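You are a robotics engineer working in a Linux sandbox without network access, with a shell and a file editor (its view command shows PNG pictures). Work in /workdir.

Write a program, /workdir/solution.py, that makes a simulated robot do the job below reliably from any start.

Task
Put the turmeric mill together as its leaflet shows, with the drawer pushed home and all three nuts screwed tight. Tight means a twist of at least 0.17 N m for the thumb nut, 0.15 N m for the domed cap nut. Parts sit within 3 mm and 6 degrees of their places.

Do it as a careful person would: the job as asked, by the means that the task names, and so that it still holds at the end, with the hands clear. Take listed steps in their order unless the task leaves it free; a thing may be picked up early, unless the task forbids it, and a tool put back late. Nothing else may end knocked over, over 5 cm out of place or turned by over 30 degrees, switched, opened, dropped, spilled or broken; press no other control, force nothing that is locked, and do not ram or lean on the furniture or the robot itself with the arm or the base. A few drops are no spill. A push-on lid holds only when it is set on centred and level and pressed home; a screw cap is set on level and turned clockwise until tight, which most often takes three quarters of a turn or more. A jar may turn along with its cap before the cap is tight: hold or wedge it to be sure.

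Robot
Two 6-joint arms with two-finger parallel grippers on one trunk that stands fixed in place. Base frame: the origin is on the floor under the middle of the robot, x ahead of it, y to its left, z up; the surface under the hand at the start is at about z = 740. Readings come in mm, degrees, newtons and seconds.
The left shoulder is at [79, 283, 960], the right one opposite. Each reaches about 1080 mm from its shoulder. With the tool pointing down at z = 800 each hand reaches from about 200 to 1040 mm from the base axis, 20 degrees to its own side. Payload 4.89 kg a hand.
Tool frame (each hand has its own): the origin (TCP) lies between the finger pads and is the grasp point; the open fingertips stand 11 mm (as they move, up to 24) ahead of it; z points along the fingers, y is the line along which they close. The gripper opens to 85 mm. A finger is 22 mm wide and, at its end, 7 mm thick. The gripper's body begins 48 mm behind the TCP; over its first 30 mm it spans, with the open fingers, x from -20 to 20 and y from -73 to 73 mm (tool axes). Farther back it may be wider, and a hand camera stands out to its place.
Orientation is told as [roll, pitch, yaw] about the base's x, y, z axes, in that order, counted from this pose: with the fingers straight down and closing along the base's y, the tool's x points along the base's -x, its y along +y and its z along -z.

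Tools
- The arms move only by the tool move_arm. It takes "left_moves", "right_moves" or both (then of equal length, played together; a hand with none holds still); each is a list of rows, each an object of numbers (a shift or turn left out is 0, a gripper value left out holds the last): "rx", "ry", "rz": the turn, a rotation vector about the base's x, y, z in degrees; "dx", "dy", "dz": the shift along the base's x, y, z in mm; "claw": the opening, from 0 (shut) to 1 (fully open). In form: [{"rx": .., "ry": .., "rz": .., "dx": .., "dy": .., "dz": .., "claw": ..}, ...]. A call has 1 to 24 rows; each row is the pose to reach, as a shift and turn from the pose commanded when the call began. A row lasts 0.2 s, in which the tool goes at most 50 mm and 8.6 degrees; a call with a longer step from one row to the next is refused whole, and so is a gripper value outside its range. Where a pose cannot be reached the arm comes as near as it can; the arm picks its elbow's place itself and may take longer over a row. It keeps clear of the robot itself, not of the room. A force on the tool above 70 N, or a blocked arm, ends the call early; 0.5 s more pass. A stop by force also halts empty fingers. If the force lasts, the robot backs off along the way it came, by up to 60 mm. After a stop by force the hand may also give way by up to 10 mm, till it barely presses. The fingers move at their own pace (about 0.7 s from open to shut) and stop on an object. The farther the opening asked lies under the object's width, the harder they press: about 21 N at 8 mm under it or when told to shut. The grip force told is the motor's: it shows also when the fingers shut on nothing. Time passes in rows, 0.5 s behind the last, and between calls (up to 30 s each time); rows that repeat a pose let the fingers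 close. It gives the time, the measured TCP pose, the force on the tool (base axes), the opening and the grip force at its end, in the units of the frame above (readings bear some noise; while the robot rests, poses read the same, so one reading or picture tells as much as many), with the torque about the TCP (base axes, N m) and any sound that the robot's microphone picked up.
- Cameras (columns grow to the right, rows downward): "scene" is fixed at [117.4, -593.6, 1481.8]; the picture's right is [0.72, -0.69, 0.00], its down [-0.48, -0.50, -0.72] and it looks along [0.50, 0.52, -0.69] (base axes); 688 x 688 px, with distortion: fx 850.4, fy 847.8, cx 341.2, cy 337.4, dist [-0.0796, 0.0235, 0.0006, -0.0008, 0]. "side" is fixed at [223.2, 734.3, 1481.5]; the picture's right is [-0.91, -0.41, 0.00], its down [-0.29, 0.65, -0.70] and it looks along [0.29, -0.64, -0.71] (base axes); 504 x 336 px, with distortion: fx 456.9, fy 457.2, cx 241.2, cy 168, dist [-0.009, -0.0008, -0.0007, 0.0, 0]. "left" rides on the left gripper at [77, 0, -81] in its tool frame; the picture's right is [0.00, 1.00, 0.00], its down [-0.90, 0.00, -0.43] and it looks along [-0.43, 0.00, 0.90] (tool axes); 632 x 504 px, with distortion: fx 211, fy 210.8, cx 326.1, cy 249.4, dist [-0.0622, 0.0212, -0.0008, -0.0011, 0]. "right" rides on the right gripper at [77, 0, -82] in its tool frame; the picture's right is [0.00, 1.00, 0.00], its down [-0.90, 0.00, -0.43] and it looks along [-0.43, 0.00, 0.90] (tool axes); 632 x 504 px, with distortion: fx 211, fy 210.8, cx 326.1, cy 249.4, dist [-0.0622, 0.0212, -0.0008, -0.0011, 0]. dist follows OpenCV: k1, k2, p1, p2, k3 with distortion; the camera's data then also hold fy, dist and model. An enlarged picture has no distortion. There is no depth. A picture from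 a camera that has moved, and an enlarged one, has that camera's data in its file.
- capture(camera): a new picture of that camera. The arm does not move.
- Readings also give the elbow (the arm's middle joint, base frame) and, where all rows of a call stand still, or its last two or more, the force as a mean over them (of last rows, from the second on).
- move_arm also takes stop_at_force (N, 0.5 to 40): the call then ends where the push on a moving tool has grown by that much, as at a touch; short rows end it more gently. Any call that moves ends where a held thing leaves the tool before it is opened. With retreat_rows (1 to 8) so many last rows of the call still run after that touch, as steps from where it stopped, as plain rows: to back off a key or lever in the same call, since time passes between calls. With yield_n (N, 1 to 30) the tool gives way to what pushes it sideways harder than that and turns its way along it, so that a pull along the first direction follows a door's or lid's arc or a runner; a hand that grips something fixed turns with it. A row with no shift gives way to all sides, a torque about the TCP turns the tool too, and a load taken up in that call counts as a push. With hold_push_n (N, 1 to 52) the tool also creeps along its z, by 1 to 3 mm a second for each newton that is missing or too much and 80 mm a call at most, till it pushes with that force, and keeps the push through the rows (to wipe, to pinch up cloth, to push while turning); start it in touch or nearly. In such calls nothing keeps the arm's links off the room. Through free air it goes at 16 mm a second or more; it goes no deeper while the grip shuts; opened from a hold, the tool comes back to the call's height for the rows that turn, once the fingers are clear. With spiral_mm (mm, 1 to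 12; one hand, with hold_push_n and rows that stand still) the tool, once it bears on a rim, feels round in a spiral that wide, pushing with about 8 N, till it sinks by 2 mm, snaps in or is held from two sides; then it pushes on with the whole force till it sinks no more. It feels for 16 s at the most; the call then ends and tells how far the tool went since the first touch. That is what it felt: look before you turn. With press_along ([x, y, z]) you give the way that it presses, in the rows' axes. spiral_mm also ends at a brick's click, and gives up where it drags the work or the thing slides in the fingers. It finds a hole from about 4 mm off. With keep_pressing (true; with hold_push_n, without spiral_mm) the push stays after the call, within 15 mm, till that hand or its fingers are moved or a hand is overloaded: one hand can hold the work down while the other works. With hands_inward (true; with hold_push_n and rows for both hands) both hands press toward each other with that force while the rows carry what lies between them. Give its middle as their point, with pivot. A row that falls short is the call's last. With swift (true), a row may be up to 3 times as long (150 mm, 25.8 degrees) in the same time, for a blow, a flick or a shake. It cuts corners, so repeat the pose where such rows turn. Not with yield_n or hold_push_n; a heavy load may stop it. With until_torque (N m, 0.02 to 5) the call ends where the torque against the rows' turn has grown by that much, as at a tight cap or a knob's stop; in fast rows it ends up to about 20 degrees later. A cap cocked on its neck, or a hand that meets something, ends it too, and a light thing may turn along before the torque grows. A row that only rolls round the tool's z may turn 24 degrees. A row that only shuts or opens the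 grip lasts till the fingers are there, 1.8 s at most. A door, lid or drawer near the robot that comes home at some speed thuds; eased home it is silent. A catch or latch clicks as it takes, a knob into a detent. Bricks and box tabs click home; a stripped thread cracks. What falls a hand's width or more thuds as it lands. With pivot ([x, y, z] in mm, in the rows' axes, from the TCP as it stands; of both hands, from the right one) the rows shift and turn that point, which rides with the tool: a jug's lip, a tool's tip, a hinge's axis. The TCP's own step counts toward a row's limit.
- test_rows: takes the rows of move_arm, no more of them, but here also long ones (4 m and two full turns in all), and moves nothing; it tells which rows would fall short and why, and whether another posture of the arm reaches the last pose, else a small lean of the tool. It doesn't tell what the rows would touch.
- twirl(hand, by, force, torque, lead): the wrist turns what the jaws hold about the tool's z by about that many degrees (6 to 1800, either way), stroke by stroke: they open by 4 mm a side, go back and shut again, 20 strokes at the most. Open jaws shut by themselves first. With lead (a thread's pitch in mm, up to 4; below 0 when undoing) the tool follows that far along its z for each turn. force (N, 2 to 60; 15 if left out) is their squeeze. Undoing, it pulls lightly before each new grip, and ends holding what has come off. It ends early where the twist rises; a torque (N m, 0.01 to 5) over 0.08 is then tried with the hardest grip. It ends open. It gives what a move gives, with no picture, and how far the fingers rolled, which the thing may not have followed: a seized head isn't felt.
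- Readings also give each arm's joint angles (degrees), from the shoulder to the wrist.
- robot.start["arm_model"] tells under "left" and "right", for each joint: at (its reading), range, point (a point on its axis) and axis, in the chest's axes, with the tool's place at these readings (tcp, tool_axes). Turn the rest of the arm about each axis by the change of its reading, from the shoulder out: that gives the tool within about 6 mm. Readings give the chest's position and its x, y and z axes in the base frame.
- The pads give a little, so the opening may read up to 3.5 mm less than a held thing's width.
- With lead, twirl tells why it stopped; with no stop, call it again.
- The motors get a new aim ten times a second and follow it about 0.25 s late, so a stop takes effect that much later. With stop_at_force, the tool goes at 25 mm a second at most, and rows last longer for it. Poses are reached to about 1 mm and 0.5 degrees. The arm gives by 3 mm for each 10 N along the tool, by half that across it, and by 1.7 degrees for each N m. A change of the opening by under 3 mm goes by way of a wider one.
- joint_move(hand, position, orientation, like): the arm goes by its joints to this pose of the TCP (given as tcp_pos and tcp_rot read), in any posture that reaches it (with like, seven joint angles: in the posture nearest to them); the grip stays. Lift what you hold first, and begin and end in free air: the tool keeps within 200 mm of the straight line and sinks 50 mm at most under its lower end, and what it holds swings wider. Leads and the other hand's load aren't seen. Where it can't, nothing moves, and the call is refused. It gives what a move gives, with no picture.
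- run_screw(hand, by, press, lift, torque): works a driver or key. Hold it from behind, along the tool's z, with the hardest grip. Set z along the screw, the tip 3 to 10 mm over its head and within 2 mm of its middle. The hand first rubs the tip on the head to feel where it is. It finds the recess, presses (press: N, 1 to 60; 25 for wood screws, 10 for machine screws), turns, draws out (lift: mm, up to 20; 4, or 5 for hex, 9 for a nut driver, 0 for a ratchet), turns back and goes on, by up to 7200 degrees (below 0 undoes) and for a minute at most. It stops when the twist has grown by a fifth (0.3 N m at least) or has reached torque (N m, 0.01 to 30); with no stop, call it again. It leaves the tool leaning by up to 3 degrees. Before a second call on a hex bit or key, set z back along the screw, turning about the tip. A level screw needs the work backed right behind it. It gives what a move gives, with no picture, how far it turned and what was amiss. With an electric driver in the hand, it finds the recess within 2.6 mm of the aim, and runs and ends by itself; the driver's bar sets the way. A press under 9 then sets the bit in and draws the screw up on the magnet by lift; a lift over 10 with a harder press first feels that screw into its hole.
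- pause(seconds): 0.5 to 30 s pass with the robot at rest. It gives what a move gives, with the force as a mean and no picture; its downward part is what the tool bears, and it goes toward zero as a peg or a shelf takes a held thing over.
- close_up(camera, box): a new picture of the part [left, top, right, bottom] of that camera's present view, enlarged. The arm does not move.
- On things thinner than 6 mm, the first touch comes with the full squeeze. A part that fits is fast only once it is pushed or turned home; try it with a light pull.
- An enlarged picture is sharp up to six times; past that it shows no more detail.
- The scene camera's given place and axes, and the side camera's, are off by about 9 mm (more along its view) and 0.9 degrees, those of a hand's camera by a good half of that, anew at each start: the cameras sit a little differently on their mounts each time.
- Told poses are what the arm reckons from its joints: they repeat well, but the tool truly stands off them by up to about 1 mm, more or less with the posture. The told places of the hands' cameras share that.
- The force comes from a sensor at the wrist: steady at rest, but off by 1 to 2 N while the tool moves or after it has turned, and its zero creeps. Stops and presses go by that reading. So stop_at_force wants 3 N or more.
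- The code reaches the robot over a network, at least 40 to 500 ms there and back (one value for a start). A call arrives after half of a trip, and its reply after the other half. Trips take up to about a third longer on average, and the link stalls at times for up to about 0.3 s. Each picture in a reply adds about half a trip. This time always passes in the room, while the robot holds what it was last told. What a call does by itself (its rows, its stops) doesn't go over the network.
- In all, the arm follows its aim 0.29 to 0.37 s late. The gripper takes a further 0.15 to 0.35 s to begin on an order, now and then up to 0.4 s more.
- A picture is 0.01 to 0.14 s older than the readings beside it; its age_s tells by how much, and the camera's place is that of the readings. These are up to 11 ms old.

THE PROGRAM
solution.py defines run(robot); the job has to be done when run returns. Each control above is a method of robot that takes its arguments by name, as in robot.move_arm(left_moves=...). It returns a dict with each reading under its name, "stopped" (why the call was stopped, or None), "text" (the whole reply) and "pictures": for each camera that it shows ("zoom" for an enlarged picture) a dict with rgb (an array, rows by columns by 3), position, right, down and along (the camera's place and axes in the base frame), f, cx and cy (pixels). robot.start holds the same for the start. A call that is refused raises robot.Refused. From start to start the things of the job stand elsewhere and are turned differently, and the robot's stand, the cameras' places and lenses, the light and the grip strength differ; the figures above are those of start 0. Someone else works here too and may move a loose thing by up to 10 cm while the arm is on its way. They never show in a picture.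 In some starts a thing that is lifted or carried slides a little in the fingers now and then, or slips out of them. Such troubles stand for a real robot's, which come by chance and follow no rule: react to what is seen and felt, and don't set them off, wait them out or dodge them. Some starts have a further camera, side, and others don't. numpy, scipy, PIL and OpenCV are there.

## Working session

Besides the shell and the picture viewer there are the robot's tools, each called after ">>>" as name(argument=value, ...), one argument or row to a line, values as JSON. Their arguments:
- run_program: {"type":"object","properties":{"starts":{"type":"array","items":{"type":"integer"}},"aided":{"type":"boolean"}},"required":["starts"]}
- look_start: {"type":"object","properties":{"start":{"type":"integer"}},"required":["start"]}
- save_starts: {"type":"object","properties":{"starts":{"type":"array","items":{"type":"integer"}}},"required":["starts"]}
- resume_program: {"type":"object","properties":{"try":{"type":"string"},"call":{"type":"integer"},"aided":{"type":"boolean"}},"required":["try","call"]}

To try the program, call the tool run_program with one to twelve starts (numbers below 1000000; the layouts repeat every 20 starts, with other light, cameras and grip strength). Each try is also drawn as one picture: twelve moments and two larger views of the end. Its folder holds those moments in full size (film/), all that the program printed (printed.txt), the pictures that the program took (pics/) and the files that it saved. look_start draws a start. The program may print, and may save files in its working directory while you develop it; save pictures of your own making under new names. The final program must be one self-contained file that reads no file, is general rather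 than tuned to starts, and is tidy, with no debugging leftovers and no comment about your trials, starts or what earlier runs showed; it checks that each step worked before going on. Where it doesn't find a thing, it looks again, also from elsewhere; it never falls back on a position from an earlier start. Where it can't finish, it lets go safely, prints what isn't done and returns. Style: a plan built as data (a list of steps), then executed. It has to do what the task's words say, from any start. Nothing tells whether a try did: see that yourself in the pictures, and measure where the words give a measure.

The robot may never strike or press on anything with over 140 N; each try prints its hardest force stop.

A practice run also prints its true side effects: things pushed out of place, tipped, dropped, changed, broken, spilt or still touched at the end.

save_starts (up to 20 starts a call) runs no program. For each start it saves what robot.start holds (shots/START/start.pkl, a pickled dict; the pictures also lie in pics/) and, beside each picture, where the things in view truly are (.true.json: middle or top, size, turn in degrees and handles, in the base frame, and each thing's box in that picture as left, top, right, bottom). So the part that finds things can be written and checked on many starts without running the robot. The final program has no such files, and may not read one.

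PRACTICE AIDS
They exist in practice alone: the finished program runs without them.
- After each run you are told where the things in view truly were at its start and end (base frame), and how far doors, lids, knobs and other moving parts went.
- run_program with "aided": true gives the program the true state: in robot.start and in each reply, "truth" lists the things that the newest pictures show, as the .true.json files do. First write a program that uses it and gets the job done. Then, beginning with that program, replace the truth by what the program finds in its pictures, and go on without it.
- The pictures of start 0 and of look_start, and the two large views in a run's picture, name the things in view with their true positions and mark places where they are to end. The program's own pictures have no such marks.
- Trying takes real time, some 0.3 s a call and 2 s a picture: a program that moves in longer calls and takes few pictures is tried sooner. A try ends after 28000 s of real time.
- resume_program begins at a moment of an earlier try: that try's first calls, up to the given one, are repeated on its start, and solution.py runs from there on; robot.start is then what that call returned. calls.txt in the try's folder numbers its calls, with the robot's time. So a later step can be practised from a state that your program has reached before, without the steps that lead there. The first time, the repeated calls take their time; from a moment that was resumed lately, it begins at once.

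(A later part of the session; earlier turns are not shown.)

```bash
cd /workdir/my; cat src/40_arm.py src/50_bench.py
```

```text
# ---------------------------------------------------------------- the arms

FAST, GENTLE, CAREFUL = 45.0, 5.0, 2.0    # mm to a row
ARM_SPAN = 817.0
WRIST_TWIST = 166.0
MOST_ROWS = 24


@dataclass(frozen=True)
class Pose:
    """A pose of a hand. Its camera trails the heading yaw; a positive pitch points the fingers that way."""
    place: np.ndarray
    yaw: float
    pitch: float = 0.0

    @cached_property
    def turn(self):
        return Rotation.from_euler('xyz', [0, -self.pitch, self.yaw], degrees=True)

    @cached_property
    def tool(self):
        return self.turn.as_matrix() * [-1, 1, -1]

    def shifted(self, shift):
        return replace(self, place=self.place + shift)

    def at(self, z):
        return replace(self, place=at_height(self.place, z))

    def toward(self, goal, share):
        return Pose(self.place + (goal.place - self.place) * share, self.yaw + (goal.yaw - self.yaw) * share,
                    self.pitch + (goal.pitch - self.pitch) * share)

    def angle_to(self, goal):
        return float(np.hypot(goal.yaw - self.yaw, goal.pitch - self.pitch))

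    def steps_to(self, goal, step):
        count = int(max(np.linalg.norm(goal.place - self.place) / step, self.angle_to(goal) / 7.8)) + 1
        return [self.toward(goal, (k + 1) / count) for k in range(count)]


@dataclass
class Hold:
    """A part in the fingers: its foot from the TCP, in axes that turn with the hand, and its yaw from the hand's."""
    part: Part
    offset: np.ndarray
    turn: float

    @classmethod
    def of(cls, part, pose):
        return cls(part, (part.place - pose.place) @ spin(pose.yaw), part.yaw - pose.yaw)

    def part_at(self, pose):
        return Part(self.part.shape, pose.place + spin(pose.yaw) @ self.offset, pose.yaw + self.turn)

    def pose_for(self, place, yaw):
        """The hand's pose that gives the part this place and yaw."""
        return Pose(place - spin(yaw - self.turn) @ self.offset, yaw - self.turn, self.part.shape.grip.pitch)


class Arm:
    """One arm with its gripper and camera. Keeps track of the pose that it was last told to take."""

    def __init__(self, robot, name, readings):
        self.robot, self.name, self.readings = robot, name, readings
        self.side = 1 if name == 'left' else -1
        self.shoulder = np.array(readings['chest position']) + robot.start['arm_model'][name]['point'][0]
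        self.mount, self.table = np.zeros(6), TABLE
        self.hold, self.opening, self.parked, self.busy = None, FULL_OPEN, False, False
        self.lens = robot.start['pictures'][name]
        self.aim, self.turn = None, None
        self.adopt_pose()

    def read(self, what):
        return np.array(self.readings[f'{self.name}_{what}'], float)

    def call(self, control, **arguments):
        try:
            reply = getattr(self.robot, control)(**arguments)
        except self.robot.Refused as refusal:
            raise Trouble(f'the robot refused {control}: {refusal}') from refusal
        self.readings.update(reply)
        return reply

    def measured_turn(self):
        return Rotation.from_euler('xyz', self.read('tcp_rot'), degrees=True)

    def measured(self):
        """The pose that the arm reads, with the yaw counted through whole turns as the wrist stands."""
        _, pitch, yaw = self.read('tcp_rot')
        joints = self.read('joint angles')
        rough = self.side * (joints[-1] - joints[0])
        return Pose(self.read('tcp_pos'), rough + wrap(yaw - rough), -pitch)

    def adopt_pose(self):
        self.aim, self.turn = self.measured(), self.measured_turn()

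    def posture(self, pose):
        """How much stretch the arm has left in this pose, its bearing, and how far its wrist is twisted."""
        wrist = pose.place - 242 * pose.tool[:, 2] - self.shoulder
        azimuth = bearing(wrist) + self.side * np.degrees(np.arcsin(134 / max(np.hypot(*wrist[:2]), 135)))
        across = heading(azimuth + 90)
        outward = np.cross(pose.tool[:, 2], across)
        outward /= np.linalg.norm(outward)
        span = np.linalg.norm(wrist - 100 * outward + self.side * 134 * across)
        twist = bearing(-pose.tool[:, 0] @ np.column_stack([outward, np.cross(outward, pose.tool[:, 2])]))
        return ARM_SPAN - span, azimuth, twist

    def reaches(self, pose):
        stretch, _, twist = self.posture(pose)
        return 8 < stretch < 620 and abs(twist) < WRIST_TWIST and self.side * pose.place[1] > -240

    def unwound(self, pose):
        """The same pose, with the yaw counted as the wrist has to take it."""
        _, azimuth, twist = self.posture(pose)
        return replace(pose, yaw=azimuth + twist + wrap(pose.yaw - azimuth - twist))

    def within_reach(self, pose):
        inward = heading(bearing(self.shoulder - pose.place))
        while self.posture(pose)[0] < 5 and gap(pose.place, self.shoulder) > 400:
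            pose = pose.shifted(3 * inward)
        return pose

    def body(self, pose, opening=None):
        """Points on the hand in this pose, and under what it holds."""
        points = moved(hand_points(round(self.opening if opening is None else opening)), pose.tool, pose.place)
        if self.hold is None:
            return points
        return np.vstack([points, self.hold.part_at(pose).world(self.hold.part.shape.solid * [1, 1, 0])])

    def rows(self, poses, opening=None):
        grip = {} if opening is None else {'claw': opening / FULL_OPEN}
        steps = [np.r_[pose.place - self.aim.place, (pose.turn * self.turn.inv()).as_rotvec(degrees=True)]
                 for pose in poses]
        return [dict(zip(('dx', 'dy', 'dz', 'rx', 'ry', 'rz'), map(float, step)), **grip) for step in steps]

    def arrive(self, pose, free):
        """Notes the new aim. In free air the readings wear away what the bookkeeping has got wrong."""
        share = 0.3 if free else 0.0
        error = (self.measured_turn() * pose.turn.inv()).as_rotvec()
        miss = self.read('tcp_pos') - pose.place
        if np.linalg.norm(miss) > 12 or np.degrees(np.linalg.norm(error)) > 5:
            self.adopt_pose()
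            raise Trouble(f'the {self.name} arm fell short')
        self.aim, self.turn = pose.shifted(share * miss), Rotation.from_rotvec(share * error) * pose.turn

    def halted(self, goal):
        """Notes where a stop has left the aim, which is on the way to the goal unless the hand gave way."""
        now = self.measured()
        way = (goal.place - self.aim.place) / (np.linalg.norm(goal.place - self.aim.place) + 1e-9)
        on_way = self.aim.place + way * ((now.place - self.aim.place) @ way)
        if np.linalg.norm(now.place - on_way) < 1.2 and self.aim.angle_to(goal) < 0.7:
            self.aim = replace(self.aim, place=on_way)
        else:
            self.adopt_pose()

    def check_hold(self):
        if self.hold and self.read('width') < self.hold.part.shape.grip.width - 7:
            part, lost = self.hold.part, self.hold.part_at(self.measured())
            part.place, part.yaw, self.hold = at_height(lost.place, self.table), lost.yaw, None
            raise Dropped(f'the {part.shape.name} has slipped out of the fingers')

    def move(self, *goals, step=FAST, opening=None, feel=None):
        """Goes through the goals in straight lines. With feel it stops at that force, and tells whether it did."""
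        poses = [self.aim]
        for goal in goals:
            poses += poses[-1].steps_to(goal, step) + [goal] * (step == FAST)
        poses = [self.within_reach(pose) for pose in poses[1:]]
        guard = {} if feel is None else {'stop_at_force': feel}
        self.parked = False
        self.opening = self.opening if opening is None else opening
        for first in range(0, len(poses), MOST_ROWS):
            batch = poses[first:first + MOST_ROWS]
            stopped = self.call('move_arm', **{f'{self.name}_moves': self.rows(batch, opening)}, **guard)['stopped']
            if stopped:
                self.halted(batch[-1])
            else:
                self.arrive(batch[-1], free=step == FAST and first + MOST_ROWS >= len(poses))
            self.check_hold()
            if stopped and feel is None:
                raise Trouble(f'the {self.name} arm was stopped: {stopped}')
            if stopped:
                return True
        return False

    def open(self, opening):
        self.hold, self.opening = None, opening
        self.call('move_arm', **{f'{self.name}_moves': [{'claw': opening / FULL_OPEN}]})

    def shut(self):
        self.call('move_arm', **{f'{self.name}_moves': [{'claw': 0.0}]})
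        self.opening = float(self.read('width'))
        return self.opening

    def roll(self, yaw, opening, step=23.5, torque=None):
        """Sets the fingers, then turns the upright hand to this yaw. Tells whether the torque stopped it."""
        angle = yaw - self.aim.yaw
        count = int(abs(angle) / step) + 1
        rows = [{'claw': opening / FULL_OPEN}] + [{'rz': float(angle * k / count)} for k in range(1, count + 1)]
        guard = {} if torque is None else {'until_torque': torque}
        stopped = self.call('move_arm', **{f'{self.name}_moves': rows}, **guard)['stopped']
        self.hold, self.opening = None, float(self.read('width'))
        if stopped:
            self.adopt_pose()
            if torque is None or 'torque' not in stopped:
                raise Trouble(f'the {self.name} hand was stopped: {stopped}')
        else:
            self.aim, self.turn = replace(self.aim, yaw=yaw), Rotation.from_euler('z', angle, degrees=True) * self.turn
        return bool(stopped)

    def view(self, window):
        picture = self.call('close_up', camera=self.name, box=[int(edge) for edge in window])['pictures']['zoom']
        return View(picture, self.read('tcp_pos'), float(self.read('width')), self.mount)

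    def look_at(self, points):
        """A picture, enlarged so far that it just holds these points."""
        pose = self.measured()
        seen = (points - pose.place - pose.tool @ (CAMERA_PLACE + self.mount[:3])) @ pose.tool @ CAMERA_AXES
        size = np.array(self.lens['rgb'].shape[1::-1])
        pixels = seen[:, :2] / np.maximum(seen[:, 2:], 5) * self.lens['f'] + [self.lens['cx'], self.lens['cy']]
        low, high = np.clip(pixels.min(0) - 8, 0, size), np.clip(pixels.max(0) + 8, 0, size)
        span = size * np.clip(((high - low) / size).max(), 0.2, 0.9)
        corner = np.clip((low + high - span) / 2, 0, size - span)
        return self.view([*corner, *(corner + span)])


def move_both(goals, opening=None):
    """Moves several arms at once through free air, each straight to its goal."""
    count = max(len(arm.aim.steps_to(goal, FAST)) for arm, goal in goals.items())
    starts = {arm: arm.aim for arm in goals}
    for first in range(0, count + 1, MOST_ROWS):
        shares = np.minimum(np.arange(first + 1, min(first + MOST_ROWS, count + 1) + 1) / count, 1)
        paths = {arm: [starts[arm].toward(goal, share) for share in shares] for arm, goal in goals.items()}
        rows = {f'{arm.name}_moves': arm.rows(path, opening) for arm, path in paths.items()}
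        stopped = next(iter(goals)).call('move_arm', **rows)['stopped']
        for arm, path in paths.items():
            arm.parked, arm.opening = False, arm.opening if opening is None else opening
            arm.adopt_pose() if stopped else arm.arrive(path[-1], free=shares[-1] == 1)
        if stopped:
            raise Trouble(f'the arms were stopped: {stopped}')


# ---------------------------------------------------------------- finding, fetching and setting down

HIGH = TABLE + 300
SURVEY_WINDOW = (168, 30, 484, 282)
FINGER_WINDOW = (186, 230, 466, 454)
SURVEY_STOPS = (477, 637, 797)
LOOK_HEIGHT = 75.0
LEAST_ROOM, GOOD_ROOM = 4.5, 13.0
IMPOSSIBLE = -np.inf


def clearance(points, obstacles):
    """The least distance, up to 30, from the points to the columns under the obstacle points."""
    near = ((obstacles[:, :2] > points[:, :2].min(0) - 30) & (obstacles[:, :2] < points[:, :2].max(0) + 30)).all(1)
    obstacles = obstacles[near & (obstacles[:, 2] > points[:, 2].min() - 30)].astype(np.float32)
    if not len(obstacles):
        return 30.0
    points = points[points[:, 2] < obstacles[:, 2].max() + 30].astype(np.float32)
    x, y, z = (points[:, i, None] - obstacles[:, i] for i in range(3))
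    return float(np.sqrt(min((x * x + y * y + np.maximum(z, 0) ** 2).min(), 900.0)))


def any_use(arm, hold):
    return 0.0


@dataclass
class Grasp:
    merit: float
    room: float
    arm: Arm
    part: Part
    turn: float

    def pose(self):
        grip = self.part.shape.grip
        return self.arm.unwound(Pose(self.part.point(*grip.spot), self.part.yaw + self.turn, grip.pitch))


class Bench:
    """What is known of the table and the parts on it, and the ways to move among them.

    A `use` is a function that tells how well an arm, with a given hold on a part, could do what comes next.
    """

    def __init__(self, robot):
        readings = dict(robot.start)
        self.arms = [Arm(robot, name, readings) for name in ('left', 'right')]
        self.box, self.parts = None, [Part(shape) for shape in LOOSE_PARTS]
        self.views, self.clutter, self.keep_free = [], np.zeros((0, 3)), np.zeros((0, 3))

    def other(self, arm):
        return next(other for other in self.arms if other is not arm)

    def loose(self, shape=None):
        return [part for part in self.parts if not part.fitted and shape in (None, part.shape)]

    def standing(self, *skip):
        """The box and the parts whose places are known, but for these and any in a hand."""
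        skip += tuple(arm.hold.part for arm in self.arms if arm.hold)
        return [part for part in [self.box] + self.parts if part and part.place is not None and part not in skip]

    def obstacles(self, arm, *skip):
        other = self.other(arm)
        points = [self.clutter] + [part.world(part.shape.solid) for part in self.standing(*skip)]
        return np.vstack(points + [other.body(other.aim)] * other.busy)

    # Moving about

    def safe_height(self, arm, poses, opening):
        """The lowest height of the TCP at which the hand and its load pass over everything in these poses."""
        def cells(points):
            return tuple(np.clip(np.round((points[:, :2] + [0, 1000]) / 5).astype(int), 0, 399).T)

        tops, obstacles = np.full((400, 400), TABLE, np.float32), self.obstacles(arm)
        np.maximum.at(tops, cells(obstacles), obstacles[:, 2])
        tops = cv2.dilate(tops, cv2.getStructuringElement(cv2.MORPH_ELLIPSE, (9, 9)))
        bodies = [(pose, arm.body(pose, width)) for pose in poses for width in {arm.opening, opening}]
        return max(pose.place[2] + (tops[cells(body)] - body[:, 2]).max() + 16 for pose, body in bodies)

    def travel(self, arm, goal, opening=None, alone=True):
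        """Takes the hand up, across and down to a pose in free air."""
        other = self.other(arm)
        if alone and not (other.parked or other.busy):
            self.park(other)
        goal = arm.unwound(goal)
        z = self.safe_height(arm, [arm.aim] + arm.aim.steps_to(goal, 20), opening)
        if gap(arm.aim.place, goal.place) < 5 and arm.aim.angle_to(goal) < 3 and opening in (None, arm.opening):
            z = TABLE
        corners = [arm.aim.at(z)] * bool(z > arm.aim.place[2]) + [goal.at(z)] * bool(z > goal.place[2])
        if opening is not None and z > arm.aim.place[2]:
            arm.move(corners.pop(0))
        arm.move(*corners, goal, opening=opening)

    def park(self, arm):
        self.travel(arm, Pose(np.array([450, 470 * arm.side, HIGH]), 0), alone=False)
        arm.parked = True

    # Looking

    def survey(self):
        """Pictures of the whole table, taken by both hands from high up."""
        self.views = []
        for x in SURVEY_STOPS:
            move_both({arm: Pose(np.array([x, 210 * arm.side, HIGH]), 0) for arm in self.arms}, FULL_OPEN)
            self.views += [arm.view(SURVEY_WINDOW) for arm in self.arms]
        move_both({arm: Pose(np.array([450, 470 * arm.side, HIGH]), 0) for arm in self.arms})
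        for arm in self.arms:
            arm.parked = True

    def more_views(self, near=None):
        """New pictures from high up, one at a time, beginning over the given point."""
        spots = [(x, y) for y in (0, -210, 210, -420, 420) for x in (400, 560, 720)]
        if near is not None:
            spots = [near[:2] - [20, 0]] + sorted(spots, key=lambda spot: gap(spot, near))
        for yaw in (0, 90):
            for spot in spots:
                poses = {arm: Pose(at_height(np.array(spot) + 77 * heading(yaw * arm.side)[:2], HIGH), yaw * arm.side)
                         for arm in self.arms if not arm.busy}
                poses = {arm: arm.within_reach(pose) for arm, pose in poses.items() if arm.side * spot[1] > -220}
                if poses:
                    arm = max(poses, key=lambda arm: arm.side * spot[1] + 150 * (not arm.parked))
                    self.travel(arm, poses[arm], FULL_OPEN)
                    yield arm, arm.view(SURVEY_WINDOW)

    def search(self, part):
        """Looks about till the part is found, beginning where it was last."""
        near, part.place = part.place, None
        for arm, view in self.more_views(near):
            found = find_part([view], part.shape, self.standing(), arm.table)
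            if found:
                part.place, part.yaw = found.place, found.yaw
                return
        raise Trouble(f'the {part.shape.name} is nowhere to be seen')

    def find_box(self):
        self.survey()
        boxes = [box for box in map(find_box, self.views) if box]
        extra = (find_box(view) for _, view in self.more_views())
        self.box = max(boxes, key=lambda box: box.score) if boxes else next(filter(None, extra), None)
        if self.box is None:
            raise Trouble('the box is nowhere to be seen')
        self.box.place[2] = TABLE

    def calibrate_cameras(self):
        """Finds how each camera really sits on its hand, and the table's height as that arm reckons it."""
        for arm in self.arms:
            views, boxes = [], []
            for yaw in (40, -60):
                self.travel(arm, Pose(self.box.place + 190 * UP, yaw * arm.side), FULL_OPEN)
                views.append(arm.view((166, 72, 486, 327)))
                boxes.append(find_box(views[-1], self.box.place, 130))
                if boxes[-1] is None:
                    self.find_box()
                    raise Trouble('the box was not where it had been')
                self.box.place[:2] = boxes[-1].place[:2]
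            self.park(arm)
            fingers = arm.view(FINGER_WINDOW)
            arm.mount[:], box = calibrate(views, boxes, fingers)
            if min(support(view, box.world(BOX.edges), view.unhidden())[0] for view in views) < 0.75:
                arm.mount[:] = 0
                raise Trouble(f'the pictures of the {arm.name} camera do not agree')
            self.box, arm.table = box, box.place[2]
            self.views += views

    def find_front(self):
        """Looks at the box's faces till it finds the one with the drawer's opening."""
        faces = [Part(BOX, self.box.place, self.box.yaw + turn) for turn in (0, 90, 180, 270)]
        for face in sorted(faces, key=lambda face: -abs(heading(face.yaw)[1] - 0.1)):
            eye = face.point(0, -190, 250)
            poses = [(arm, arm.unwound(Pose(eye + 77 * heading(face.yaw + turn), face.yaw + turn)))
                     for arm in self.arms for turn in (0, 45, 90, 135, 180)]
            arm, pose = min(((arm, pose) for arm, pose in poses if arm.reaches(pose)),
                            key=lambda option: abs(option[1].yaw) - option[0].side * eye[1])
            self.travel(arm, pose, FULL_OPEN)
            view = arm.look_at(face.world(slab(-80, 80, -80, 0, BOX_TOP, 40)))
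            self.views.append(view)
            if opening_contrast(view, face) > 0.08:
                self.box.yaw = wrap(face.yaw)
                return
        raise Trouble('no face of the box shows an opening')

    def find_parts(self):
        for part in self.loose():
            found = find_part(self.views, part.shape, self.standing(part), self.box.place[2])
            if found:
                part.place, part.yaw = found.place, found.yaw
        self.clutter = map_clutter(self.views, self.standing())
        for part in self.loose():
            if part.place is None:
                self.search(part)
                self.clutter = self.clutter[np.hypot(*(self.clutter - part.place).T[:2]) > part.shape.radius + 40]

    def track_box(self, arm, view, hiding=()):
        """Measures the box anew, and with it what is fitted. Tells whether it was still about where it had been."""
        fitted = [part for part in self.parts if part.fitted]
        guess = Part(BOX, at_height(self.box.place, arm.table), self.box.yaw)
        box = measure(view, guess, view.unhidden([part for part in fitted if part.shape is not DRAWER] + list(hiding)), 4.0)
        stayed = box.score > 0.3
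        if not stayed:
            box = find_box(view, guess.place, 130)
            if box is None:
                return False
            box.place[2], box.yaw = arm.table, guess.yaw + wrap(box.yaw - guess.yaw, 90)
        for part in fitted:
            part.place, part.yaw = box.world(self.box.local(part.place))[0], part.yaw + box.yaw - self.box.yaw
        self.box = box
        return stayed

    def look_at_box(self, arm, yaw):
        for height in (215, 300, 300):
            self.travel(arm, arm.within_reach(Pose(self.box.place + height * UP, yaw)))
            hiding = [arm.hold.part_at(arm.aim)] if arm.hold else []
            if self.track_box(arm, arm.look_at(self.box.world(disc(0.5 * height, BOX_TOP, step=50))), hiding):
                return
        raise Trouble('the box is not where it had been')

    # Fetching

    def best_grasp(self, part, use):
        """The arm and the turn of the hand that suit the part, its neighbours and its use best, or None."""
        grip, options = part.shape.grip, []
        for arm in [arm for arm in self.arms if not arm.busy]:
            obstacles = self.obstacles(arm, part)
            for turn in grip.turns:
                grasp = Grasp(0.0, 0.0, arm, part, turn)
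                pose = grasp.pose()
                above = pose.shifted(LOOK_HEIGHT * UP)
                grasp.merit = use(arm, Hold.of(part, pose)) if arm.reaches(pose) and arm.reaches(above) else IMPOSSIBLE
                if grasp.merit > IMPOSSIBLE:
                    grasp.room = clearance(moved(hand_points(grip.opening), pose.tool, pose.place), obstacles)
                    grasp.merit += (min(grasp.room, GOOD_ROOM) - 20 * (grasp.room < LEAST_ROOM)
                                    + min(arm.posture(above)[0], 100) / 40 + min(arm.side * part.place[1], 0) / 100
                                    - abs(pose.yaw - arm.aim.yaw) / 120 - 0.5 * arm.parked)
                    options.append(grasp)
        return max(options, key=lambda grasp: grasp.merit, default=None)

    def handy(self, part, use):
        grasp = self.best_grasp(part, use)
        return grasp is not None and grasp.room >= LEAST_ROOM

    def pick(self, grasp):
        """Looks at the part from close by and takes it. Tells whether it is in the hand."""
        arm, part, grip = grasp.arm, grasp.part, grasp.part.shape.grip
        part.place[2] = arm.table
        self.travel(arm, grasp.pose().shifted(LOOK_HEIGHT * UP), grip.opening)
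        view = arm.look_at(part.world(np.vstack([part.shape.solid, part.shape.surround])))
        seen = measure(view, part, view.unhidden(), 8.0)
        if seen.score < part.shape.match:
            self.search(part)
            return False
        stayed = gap(seen.place, part.place) < 6
        part.place, part.yaw = seen.place, seen.yaw
        if not stayed:
            return False
        pose = grasp.pose()
        above = pose.at(arm.aim.place[2])
        arm.move(above)
        if not arm.move(pose, step=GENTLE, feel=5):
            pose = replace(pose, place=arm.read('tcp_pos'))
            if abs(arm.shut() - grip.width) < 2.5:
                arm.hold = Hold.of(part, pose)
                arm.hold.offset[1] = -(spin(arm.hold.turn) @ grip.spot)[1]
                return True
            arm.open(grip.opening)
        arm.move(above)
        return False

    def fetch(self, parts, use):
        """Takes one of these parts so that it can be used, first moving it or a neighbour if need be."""
        for _ in range(7):
            for part in parts:
                if part.place is None:
                    self.search(part)
            grasps = [grasp for grasp in (self.best_grasp(part, use) for part in parts) if grasp]
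            grasp = max(grasps, key=lambda grasp: grasp.merit, default=None)
            if grasp is None or grasp.room < LEAST_ROOM:
                if self.make_room(grasp.part if grasp else parts[0], use):
                    continue
            if grasp is None:
                raise Trouble(f'the {parts[0].shape.name} is out of reach')
            if self.pick(grasp):
                return grasp.arm
        raise Trouble(f'the {parts[0].shape.name} could not be taken')

    def make_room(self, part, use):
        """Moves the part, or else a neighbour that hems it in, to a free spot. Tells whether anything was moved."""
        solid = part.world(part.shape.solid * [1, 1, 0])
        neighbours = [other for other in self.standing(part, self.box) if not other.fitted
                      and gap(other.place, part.place) < other.shape.radius + part.shape.radius + 50]
        neighbours.sort(key=lambda other: clearance(solid, other.world(other.shape.solid)))
        grasps = [grasp for grasp in (self.best_grasp(other, any_use) for other in [part] + neighbours) if grasp]
        grasp = max(grasps, key=lambda grasp: min(grasp.room, LEAST_ROOM), default=None)
        if grasp is None or grasp.room < 1:
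            return False
        if self.pick(grasp):
            self.set_down(grasp.arm, use if grasp.part is part else any_use, away_from=part.place)
        return True

    def free_pose(self, arm, use, away_from):
        """The nearest pose in which the held part stands free on the table and can be taken again for its use."""
        hold, shape = arm.hold, arm.hold.part.shape
        obstacles, here = self.obstacles(arm), hold.part_at(arm.aim)
        taken = cKDTree(np.vstack([obstacles, self.keep_free])[:, :2])
        spots = [np.array([x, self.box.place[1] + y, arm.table]) for x in range(330, 800, 20) for y in range(-340, 341, 20)]
        spots = [spot for spot in spots if away_from is None or gap(spot, away_from) > shape.radius + 50]
        for margin in (35, 18):
            for spot in sorted(spots, key=lambda spot: gap(spot, here.place) + 0.3 * gap(spot, self.box.place)):
                for turn in (0, 45, -45, 90, -90, 180) if taken.query(spot[:2])[0] > margin else ():
                    part, pose = Part(shape, spot, here.yaw + turn), arm.unwound(hold.pose_for(spot, here.yaw + turn))
                    if (taken.query(part.world(shape.solid)[:, :2])[0].min() > margin
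                            and arm.reaches(pose) and arm.reaches(pose.shifted(LOOK_HEIGHT * UP))
                            and clearance(moved(hand_points(shape.grip.opening), pose.tool, pose.place), obstacles) > 10):
                        grasp = self.best_grasp(part, use)
                        if grasp and grasp.room > 10:
                            return pose
        raise Trouble(f'there is no free spot for the {shape.name}')

    def set_down(self, arm, use=any_use, away_from=None):
        pose = self.free_pose(arm, use, away_from)
        self.travel(arm, pose.shifted(25 * UP))
        arm.move(pose.shifted(-3 * UP), step=CAREFUL, feel=4)
        part = self.let_go(arm)
        part.place[2] = arm.table
        arm.move(arm.aim.shifted(LOOK_HEIGHT * UP))

    @staticmethod
    def let_go(arm):
        part, now = arm.hold.part, arm.hold.part_at(replace(arm.aim, place=arm.read('tcp_pos')))
        part.place, part.yaw = now.place, now.yaw
        arm.open(part.shape.grip.opening)
        return part
```

```bash
cd /workdir/my; cat src/60_job.py src/70_plan.py
```

```text
# ---------------------------------------------------------------- putting the mill together

@dataclass(frozen=True)
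class Seat:
    """Where a part goes, in the box's frame."""
    shape: Shape
    height: float          # of its foot, when it has gone in
    entry: float           # the height that its foot has to clear on the way there
    force: float = 5.0
    spot: tuple = (0.0, 0.0)
    yaws: tuple = tuple(range(0, 360, 15))
    twists: tuple = (0.0,)    # small turns to try if it doesn't go in


@dataclass(frozen=True)
class Thread:
    """How a nut is run down."""
    seat: Seat
    height: float          # of its foot, when it is tight
    torque: float          # the least that counts as tight, N m
    stroke: float          # the turn that there is room for


DRAWER_FLOOR, DRAWER_LIFT = 12.0, 17.0
DRAWER_START, DRAWER_IN, DRAWER_HOME = -136.0, -62.0, -31.0
KNOB_REACH = 56.0 + 11.0      # from the drawer's middle to the TCP of shut fingers on its knob
CRANK_KNOB = (76.5, 0.0, 27.0)
NUT_OPENING = 33.0
SEATED_TORQUE, GOAL_TORQUE = 0.08, 0.22
SEARCH_OFFSETS = [np.zeros(3)] + [radius * heading(angle) for radius, count in ((1.0, 6), (2.0, 8), (3.2, 10))
                                  for angle in np.arange(count) * 360 / count]


class Job(Bench):
    """The steps of the leaflet."""

    def __init__(self, robot):
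        super().__init__(robot)
        self.seated = {}

    def sight(self, arm):
        """Measures the box and the held part from over the box."""
        pose = replace(arm.aim, place=arm.read('tcp_pos'))
        held = arm.hold.part_at(pose)
        view = arm.look_at(np.vstack([self.box.world(BOX.edges)[:, :3], held.world(held.shape.solid)]))
        seen = measure(view, held, view.unhidden(), 2.4)
        if seen.score < 0.6 * held.shape.match or gap(seen.place, held.place) > 2.5:
            raise Trouble(f'the {held.shape.name} has slid in the fingers')
        hold = Hold.of(seen, pose)
        arm.hold.offset, arm.hold.turn = hold.offset, hold.turn
        if not self.track_box(arm, view, [held]):
            self.look_at_box(arm, arm.aim.yaw)

    def seat_pose(self, arm, hold, seat):
        """The hand's pose, nearest to its present yaw, with the part in its seat; None if there is none in reach."""
        place = self.box.point(*seat.spot, seat.height)
        poses = [arm.unwound(hold.pose_for(place, self.box.yaw + yaw)) for yaw in seat.yaws]
        poses = [pose for pose in poses
                 if arm.reaches(pose) and arm.reaches(pose.shifted((seat.entry + 10 - seat.height) * UP))]
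        return min(poses, key=lambda pose: abs(pose.yaw - arm.aim.yaw), default=None)

    def can_seat(self, seat):
        def use(arm, hold):
            pose = self.seat_pose(arm, hold, seat)
            return IMPOSSIBLE if pose is None else min(arm.posture(pose)[0], 120) / 40
        return use

    def insert(self, arm, seat, yaw):
        """Lowers the held part into its seat, with the hand at about this yaw, and feels round if it lands high."""
        turn = yaw + arm.hold.turn - self.box.yaw

        def pose(height, offset=np.zeros(3), twist=0.0):
            return arm.unwound(arm.hold.pose_for(self.box.point(*seat.spot, height) + offset, self.box.yaw + turn + twist))

        self.travel(arm, pose(seat.entry + 10))
        self.sight(arm)
        self.travel(arm, pose(seat.entry + 10))
        if seat.entry > seat.height + 50:
            arm.move(pose(seat.entry - 10), step=CAREFUL, feel=seat.force) or arm.move(
                pose(seat.height + 20), step=GENTLE, feel=seat.force)
        tries = [(SEARCH_OFFSETS[0], twist) for twist in seat.twists]
        tries += [(offset, seat.twists[k % len(seat.twists)]) for k, offset in enumerate(SEARCH_OFFSETS[1:])]
        for number, (offset, twist) in enumerate(tries):
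            if number:
                arm.move(arm.aim.shifted(3 * UP), pose(foot + 3, offset, twist), step=GENTLE)
            arm.move(pose(seat.height - 2.5, offset, twist), step=CAREFUL, feel=seat.force)
            foot = arm.hold.part_at(arm.measured()).place[2] - arm.table
            if foot < seat.height + 2.5:
                arm.hold.part.fitted, self.seated[seat] = True, arm.hold.part
                return
        raise Trouble(f'the {seat.shape.name} did not go in')

    def check(self, arm, part, height):
        """Lifts the hand off a fitted part and makes sure that the part sits where it should."""
        arm.move(arm.aim.shifted(55 * UP))
        part.place[2] = arm.table + height
        view = arm.look_at(part.world(np.vstack([part.shape.solid, part.shape.surround])))
        seen = measure(view, part, view.unhidden(), 1.8)
        if seen.score < 0.6 * part.shape.match or gap(seen.place, part.place) > 2.5:
            raise Trouble(f'the {part.shape.name} does not sit right')
        return seen

    def fit(self, seat):
        if seat not in self.seated:
            arm = self.fetch(self.loose(seat.shape), self.can_seat(seat))
            self.insert(arm, seat, self.seat_pose(arm, arm.hold, seat).yaw)
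            self.check(arm, self.let_go(arm), seat.height)

    # The drawer

    def drawer_path(self, turn):
        """Points that the drawer and the hand pass on their way in, with the hand turned so from the drawer."""
        points = []
        for y in np.linspace(DRAWER_START, DRAWER_IN, 8):
            drawer = Part(DRAWER, self.box.point(0, y, DRAWER_LIFT), self.box.yaw)
            pose = Pose(drawer.point(*DRAWER.grip.spot), drawer.yaw + turn)
            points += [moved(hand_points(FULL_OPEN), pose.tool, pose.place),
                       drawer.world(DRAWER.solid * [1, 1, 0] - DRAWER_LIFT * UP)]
        return np.vstack(points)

    def clear_way(self):
        """Moves aside what lies before the drawer's opening."""
        path = np.vstack([self.drawer_path(turn) for turn in DRAWER.grip.turns])
        self.keep_free = path[path[:, 2] < TABLE + 60]
        for part in self.loose():
            if part.shape is not DRAWER and clearance(path, part.world(part.shape.solid)) < 8:
                self.set_down(self.fetch([part], any_use))

    def insert_drawer(self):
        def pose(hold, y, z):
            return hold.pose_for(self.box.point(0, y, z), self.box.yaw)

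        def use(arm, hold):
            if all(arm.reaches(pose(hold, y, z)) for y, z in ((0, 120), (DRAWER_START, 120), (DRAWER_START, 0))):
                return min(rooms[round(-hold.turn) % 360], GOOD_ROOM)
            return IMPOSSIBLE

        self.clear_way()
        rooms = {turn: clearance(self.drawer_path(turn), self.clutter) for turn in DRAWER.grip.turns}
        arm = self.fetch(self.loose(DRAWER), use)
        self.travel(arm, pose(arm.hold, 0, 120))
        self.sight(arm)
        self.travel(arm, pose(arm.hold, DRAWER_START, 70))
        if arm.move(arm.unwound(pose(arm.hold, DRAWER_START, DRAWER_LIFT)), step=GENTLE, feel=5):
            raise Trouble('something lies before the box')
        start = arm.aim
        if arm.move(arm.unwound(pose(arm.hold, DRAWER_IN, DRAWER_LIFT)), step=4, feel=5):
            arm.move(start, step=GENTLE)
            raise Trouble('the drawer caught on the box')
        arm.move(arm.unwound(pose(arm.hold, DRAWER_IN, DRAWER_FLOOR - 1)), step=1.5, feel=3)
        self.let_go(arm).fitted, self.keep_free = True, np.zeros((0, 3))
        arm.move(arm.aim.shifted(LOOK_HEIGHT * UP))

    def push_drawer(self):
        """Pushes on the knob with shut fingers, and checks by where they stopped that the drawer is home."""
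        def pose(y, z, turn):
            return Pose(self.box.point(0, y - KNOB_REACH, z), self.box.yaw + turn)

        drawer = next(part for part in self.parts if part.shape is DRAWER)
        options = [(arm, turn) for arm in self.arms for turn in DRAWER.grip.turns
                   if arm.reaches(pose(DRAWER_IN - 15, 110, turn))]
        arm, turn = min(options, key=lambda option: (option[0].parked, abs(wrap(
            self.box.yaw + option[1] - option[0].aim.yaw))))
        self.travel(arm, pose(DRAWER_IN - 15, 110, turn), 0)
        start = arm.unwound(pose(DRAWER_IN - 15, 48, turn))
        if arm.move(start, step=GENTLE, feel=5):
            raise Trouble('something lies before the drawer')
        arm.move(arm.unwound(pose(DRAWER_HOME + 4, 48, turn)), step=3, feel=6)
        stop = arm.read('tcp_pos')
        arm.move(start)
        self.look_at_box(arm, arm.aim.yaw)
        depth = self.box.local(stop)[1] + KNOB_REACH
        drawer.place = self.box.point(0, min(depth, DRAWER_HOME), DRAWER_FLOOR)
        if depth < DRAWER_HOME - 2.5:
            raise Trouble(f'the drawer stands {DRAWER_HOME - depth:.0f} mm out')

    # The nuts

    def stroke(self, arm, thread):
        """The hand's pose on a tight nut at the start of a stroke, and how far it can turn from there."""
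        place = self.box.point(*thread.seat.spot, thread.height + thread.seat.shape.grip.spot[2] - 1)
        inward = bearing(self.box.place - place) if any(thread.seat.spot) else arm.posture(Pose(place, 0))[1]
        pose = arm.unwound(Pose(place, inward))
        twist = arm.posture(pose)[2]
        before, after = (min(thread.stroke / 2, WRIST_TWIST - 1 - way * twist) for way in (1, -1))
        return replace(pose, yaw=pose.yaw + before), before + after

    def can_screw(self, thread):
        def use(arm, hold):
            pose, stroke = self.stroke(arm, thread)
            return stroke / 10 if stroke > 45 and arm.reaches(pose.shifted(30 * UP)) else IMPOSSIBLE
        return use

    def take_nut(self, thread):
        """Brings a hand to the nut on its thread, fetching the nut if it isn't there yet."""
        use = self.can_screw(thread)
        if thread.seat not in self.seated:
            arm = self.fetch(self.loose(thread.seat.shape), use)
            self.insert(arm, thread.seat, self.stroke(arm, thread)[0].yaw)
            nut = arm.hold.part
            nut.place = arm.hold.part_at(arm.aim).place
            return arm, nut
        arm = max((arm for arm in self.arms if not arm.busy), key=lambda arm: use(arm, None) - arm.parked)
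        nut, pose = self.seated[thread.seat], self.stroke(arm, thread)[0]
        if arm.parked:
            self.look_at_box(arm, pose.yaw)
        pose = replace(pose, place=at_height(nut.place, pose.place[2]))
        self.travel(arm, pose.shifted(50 * UP), NUT_OPENING)
        if arm.move(pose, step=GENTLE, feel=5):
            raise Trouble(f'the fingers did not get round the {nut.shape.name}')
        return arm, nut

    def tighten(self, thread):
        """Runs a nut down stroke by stroke, till the wrist feels the twist that counts as tight."""
        arm, nut = self.take_nut(thread)
        start, stroke = self.stroke(arm, thread)
        start = replace(start, place=at_height(nut.place, start.place[2]))

        def turn(torque, step):
            """One stroke with a new grip. Tells whether the twist reached this torque."""
            if arm.hold is None:
                arm.roll(start.yaw, NUT_OPENING)
                if np.linalg.norm(arm.aim.place - start.place) > 0.4:
                    arm.move(start, step=CAREFUL)
            reached = arm.roll(arm.aim.yaw - min(stroke, step * (MOST_ROWS - 1.5)), 0, step, torque)
            if abs(arm.opening - nut.shape.grip.width) > 2.5:
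                raise Trouble(f'the {nut.shape.name} is not between the fingers')
            return reached

        tight, slips = False, 0
        for _ in range(int(14 * 360 / stroke)):
            if turn(SEATED_TORQUE, 23.5):
                tight, slips = turn(thread.torque + 0.01, 3.0), slips + 1
            if tight or slips > 5:
                break
        if tight:
            turn(GOAL_TORQUE, 3.0) or turn(GOAL_TORQUE, 12.0)
        arm.open(NUT_OPENING)
        self.check(arm, nut, thread.height)
        if not tight:
            raise Trouble(f'the {nut.shape.name} did not come tight')

    # The crank

    def knob_pose(self, crank):
        """The pose in which a hand holds the crank's knob from the side."""
        pose = Pose(crank.point(*CRANK_KNOB), crank.yaw + 180, 60)
        return pose.shifted(-14 * pose.tool[:, 2])

    def fit_crank(self, seat, thread):
        """Sets the crank on the shaft. It would tip by itself, so the other hand holds its knob till the nut is on."""
        def toward_helper(arm):
            return replace(seat, yaws=(-90 * arm.side - self.box.yaw,))

        def crank_use(worker):
            knob = self.knob_pose(Part(CRANK, self.box.point(0, 0, seat.height), -90 * worker.side))

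            def use(arm, hold):
                if arm is not worker or abs(wrap(hold.turn)) > 90 or not self.other(arm).reaches(knob):
                    return IMPOSSIBLE
                return self.can_seat(toward_helper(arm))(arm, hold) + self.can_screw(thread)(arm, hold)
            return use

        def nut_use(worker):
            def use(arm, hold):
                own_side = arm.side * (hold.part.place[1] - self.box.place[1]) > -30
                return 0.0 if arm is worker and own_side else IMPOSSIBLE
            return use

        def fitness(arm):
            able = crank_use(arm)(arm, Hold(crank, -np.array(CRANK.grip.spot), 0))
            return able + 30 * self.handy(crank, crank_use(arm)) + 20 * self.handy(nut, nut_use(arm))

        (crank,), (nut,) = self.loose(CRANK), self.loose(CAP_NUT)
        arm = max(self.arms, key=fitness)
        if not self.handy(nut, nut_use(arm)):
            self.set_down(self.fetch([nut], any_use), nut_use(arm))
        self.fetch([crank], crank_use(arm))
        self.insert(arm, seat, self.seat_pose(arm, arm.hold, toward_helper(arm)).yaw)
        self.hand_over(arm)

    def hand_over(self, arm):
        helper = self.other(arm)
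        pose = helper.unwound(self.knob_pose(arm.hold.part_at(arm.measured())))
        arm.busy = True
        self.travel(helper, pose.shifted(-120 * pose.tool[:, 2]), 45)
        helper.move(pose.shifted(-50 * pose.tool[:, 2]))
        blocked = helper.move(pose, step=GENTLE, feel=6)
        arm.busy = False
        if blocked or abs(helper.shut() - 23.7) > 3:
            raise Trouble('the other hand did not get hold of the knob')
        helper.busy = True
        crank = self.let_go(arm)
        self.check(arm, crank, crank.place[2] - arm.table)

    def release_knob(self):
        for arm in self.arms:
            if arm.busy:
                arm.open(45)
                arm.move(arm.aim.shifted(-120 * arm.aim.tool[:, 2]))
                arm.busy = False
                self.park(arm)

    def measure_crank(self, arm, crank):
        """Looks down on the fitted crank and notes which way it points."""
        poses = [arm.unwound(Pose(self.box.point(0, 0, 270), crank.yaw + turn)) for turn in (90, -90, 60, -60)]
        self.travel(arm, min(filter(arm.reaches, poses), key=lambda pose: abs(pose.yaw - arm.aim.yaw)), FULL_OPEN)
        view = arm.look_at(crank.world(disc(CRANK.radius, 20, step=30)))
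        mask = view.unhidden()
        guesses = peaks(view, CRANK, crank.place[:2] - 4, crank.place[:2] + 4, 1.5, mask, crank.place[2], 1)
        seen = measure(view, next(guesses, crank), mask)
        if seen.score < 0.6 * CRANK.match or gap(seen.place, self.box.place) > 3:
            raise Trouble('the crank does not sit right')
        crank.place, crank.yaw = seen.place, seen.yaw

    def point_crank(self, seat, thread):
        """Swings the crank to where the leaflet shows it, by turning the tight nut on clockwise."""
        self.release_knob()
        crank, arm = self.seated[seat], min(self.arms, key=lambda arm: arm.parked)
        for _ in range(6):
            self.measure_crank(arm, crank)
            miss = wrap(crank.yaw - self.box.yaw)
            if abs(miss) < 2:
                return
            arm, _ = self.take_nut(thread)
            swing = min(miss % 360, self.stroke(arm, thread)[1])
            arm.roll(arm.aim.yaw - swing, 0, max(swing / 20, 4.0))
            arm.open(NUT_OPENING)
            crank.yaw -= swing
        raise Trouble('the crank does not point the right way')

    # After trouble, and at the end

    def recover(self):
        """Puts down what a hand has in it and lifts the hands off the work, but for one that holds the knob."""
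        for arm in self.arms:
            if arm.hold:
                arm.hold.part.fitted = False
                self.seated = {seat: part for seat, part in self.seated.items() if part.fitted}
                self.set_down(arm)
            elif not (arm.busy or arm.parked):
                arm.open(min(arm.opening + 10, FULL_OPEN))
                arm.move(arm.aim.at(max(arm.aim.place[2], TABLE + 240)))

    def clear_hands(self):
        self.release_knob()
        for arm in self.arms:
            if not arm.parked:
                self.park(arm)


# ---------------------------------------------------------------- the plan

NEAR_STUD = Thread(Seat(THUMB_NUT, 88, 94, 4, (-56, -56)), 82, 0.17, 90)
FAR_STUD = Thread(Seat(THUMB_NUT, 88, 94, 4, (56, 56)), 82, 0.17, 90)
SHAFT_END = Thread(Seat(CAP_NUT, 179, 186, 4), 173, 0.15, 230)
SHAFT_HEX = Seat(CRANK, 163, 186, 3, twists=(0, 28, -14, 14))

PLAN = [
    ('find the box', Job.find_box),
    ('calibrate the cameras', Job.calibrate_cameras),
    ('find the front of the box', Job.find_front),
    ('find the parts', Job.find_parts),
    ('slide the drawer in', Job.insert_drawer),
    ('push the drawer home', Job.push_drawer),
    ('set the ring burr in', Job.fit, Seat(RING, 60, 78)),
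    ('stand the burr shaft in it', Job.fit, Seat(SHAFT, 60, 90)),
    ('set the hopper on its studs', Job.fit, Seat(HOPPER, 78, 186, yaws=(45, 225), twists=(0, 0.8, -0.8))),
    ('screw the first thumb nut tight', Job.tighten, NEAR_STUD),
    ('screw the second thumb nut tight', Job.tighten, FAR_STUD),
    ('put the lid on', Job.fit, Seat(LID, 123, 186)),
    ('put the collar on', Job.fit, Seat(COLLAR, 149, 186)),
    ('put the crank on', Job.fit_crank, SHAFT_HEX, SHAFT_END),
    ('screw the cap nut tight', Job.tighten, SHAFT_END),
    ('point the crank as the leaflet shows', Job.point_crank, SHAFT_HEX, SHAFT_END),
]
TRIES = 4


def attempt(job, name, action, *arguments):
    """Does one step, trying again after trouble. Tells whether it is done."""
    for _ in range(TRIES):
        try:
            action(job, *arguments)
            return True
        except Trouble as trouble:
            print(f'Could not {name}: {trouble}.')
            try:
                job.recover()
            except Trouble as more:
                print(f'While backing off: {more}.')
    return False


def run(robot):
    job = Job(robot)
    done = 0
    while done < len(PLAN) and attempt(job, *PLAN[done]):
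        done += 1
    attempt(job, 'take the hands clear', Job.clear_hands)
    left = [name for name, *_ in PLAN[done:]]
    print(f'Not done: {"; ".join(left)}.' if left else 'The mill is put together.')
```

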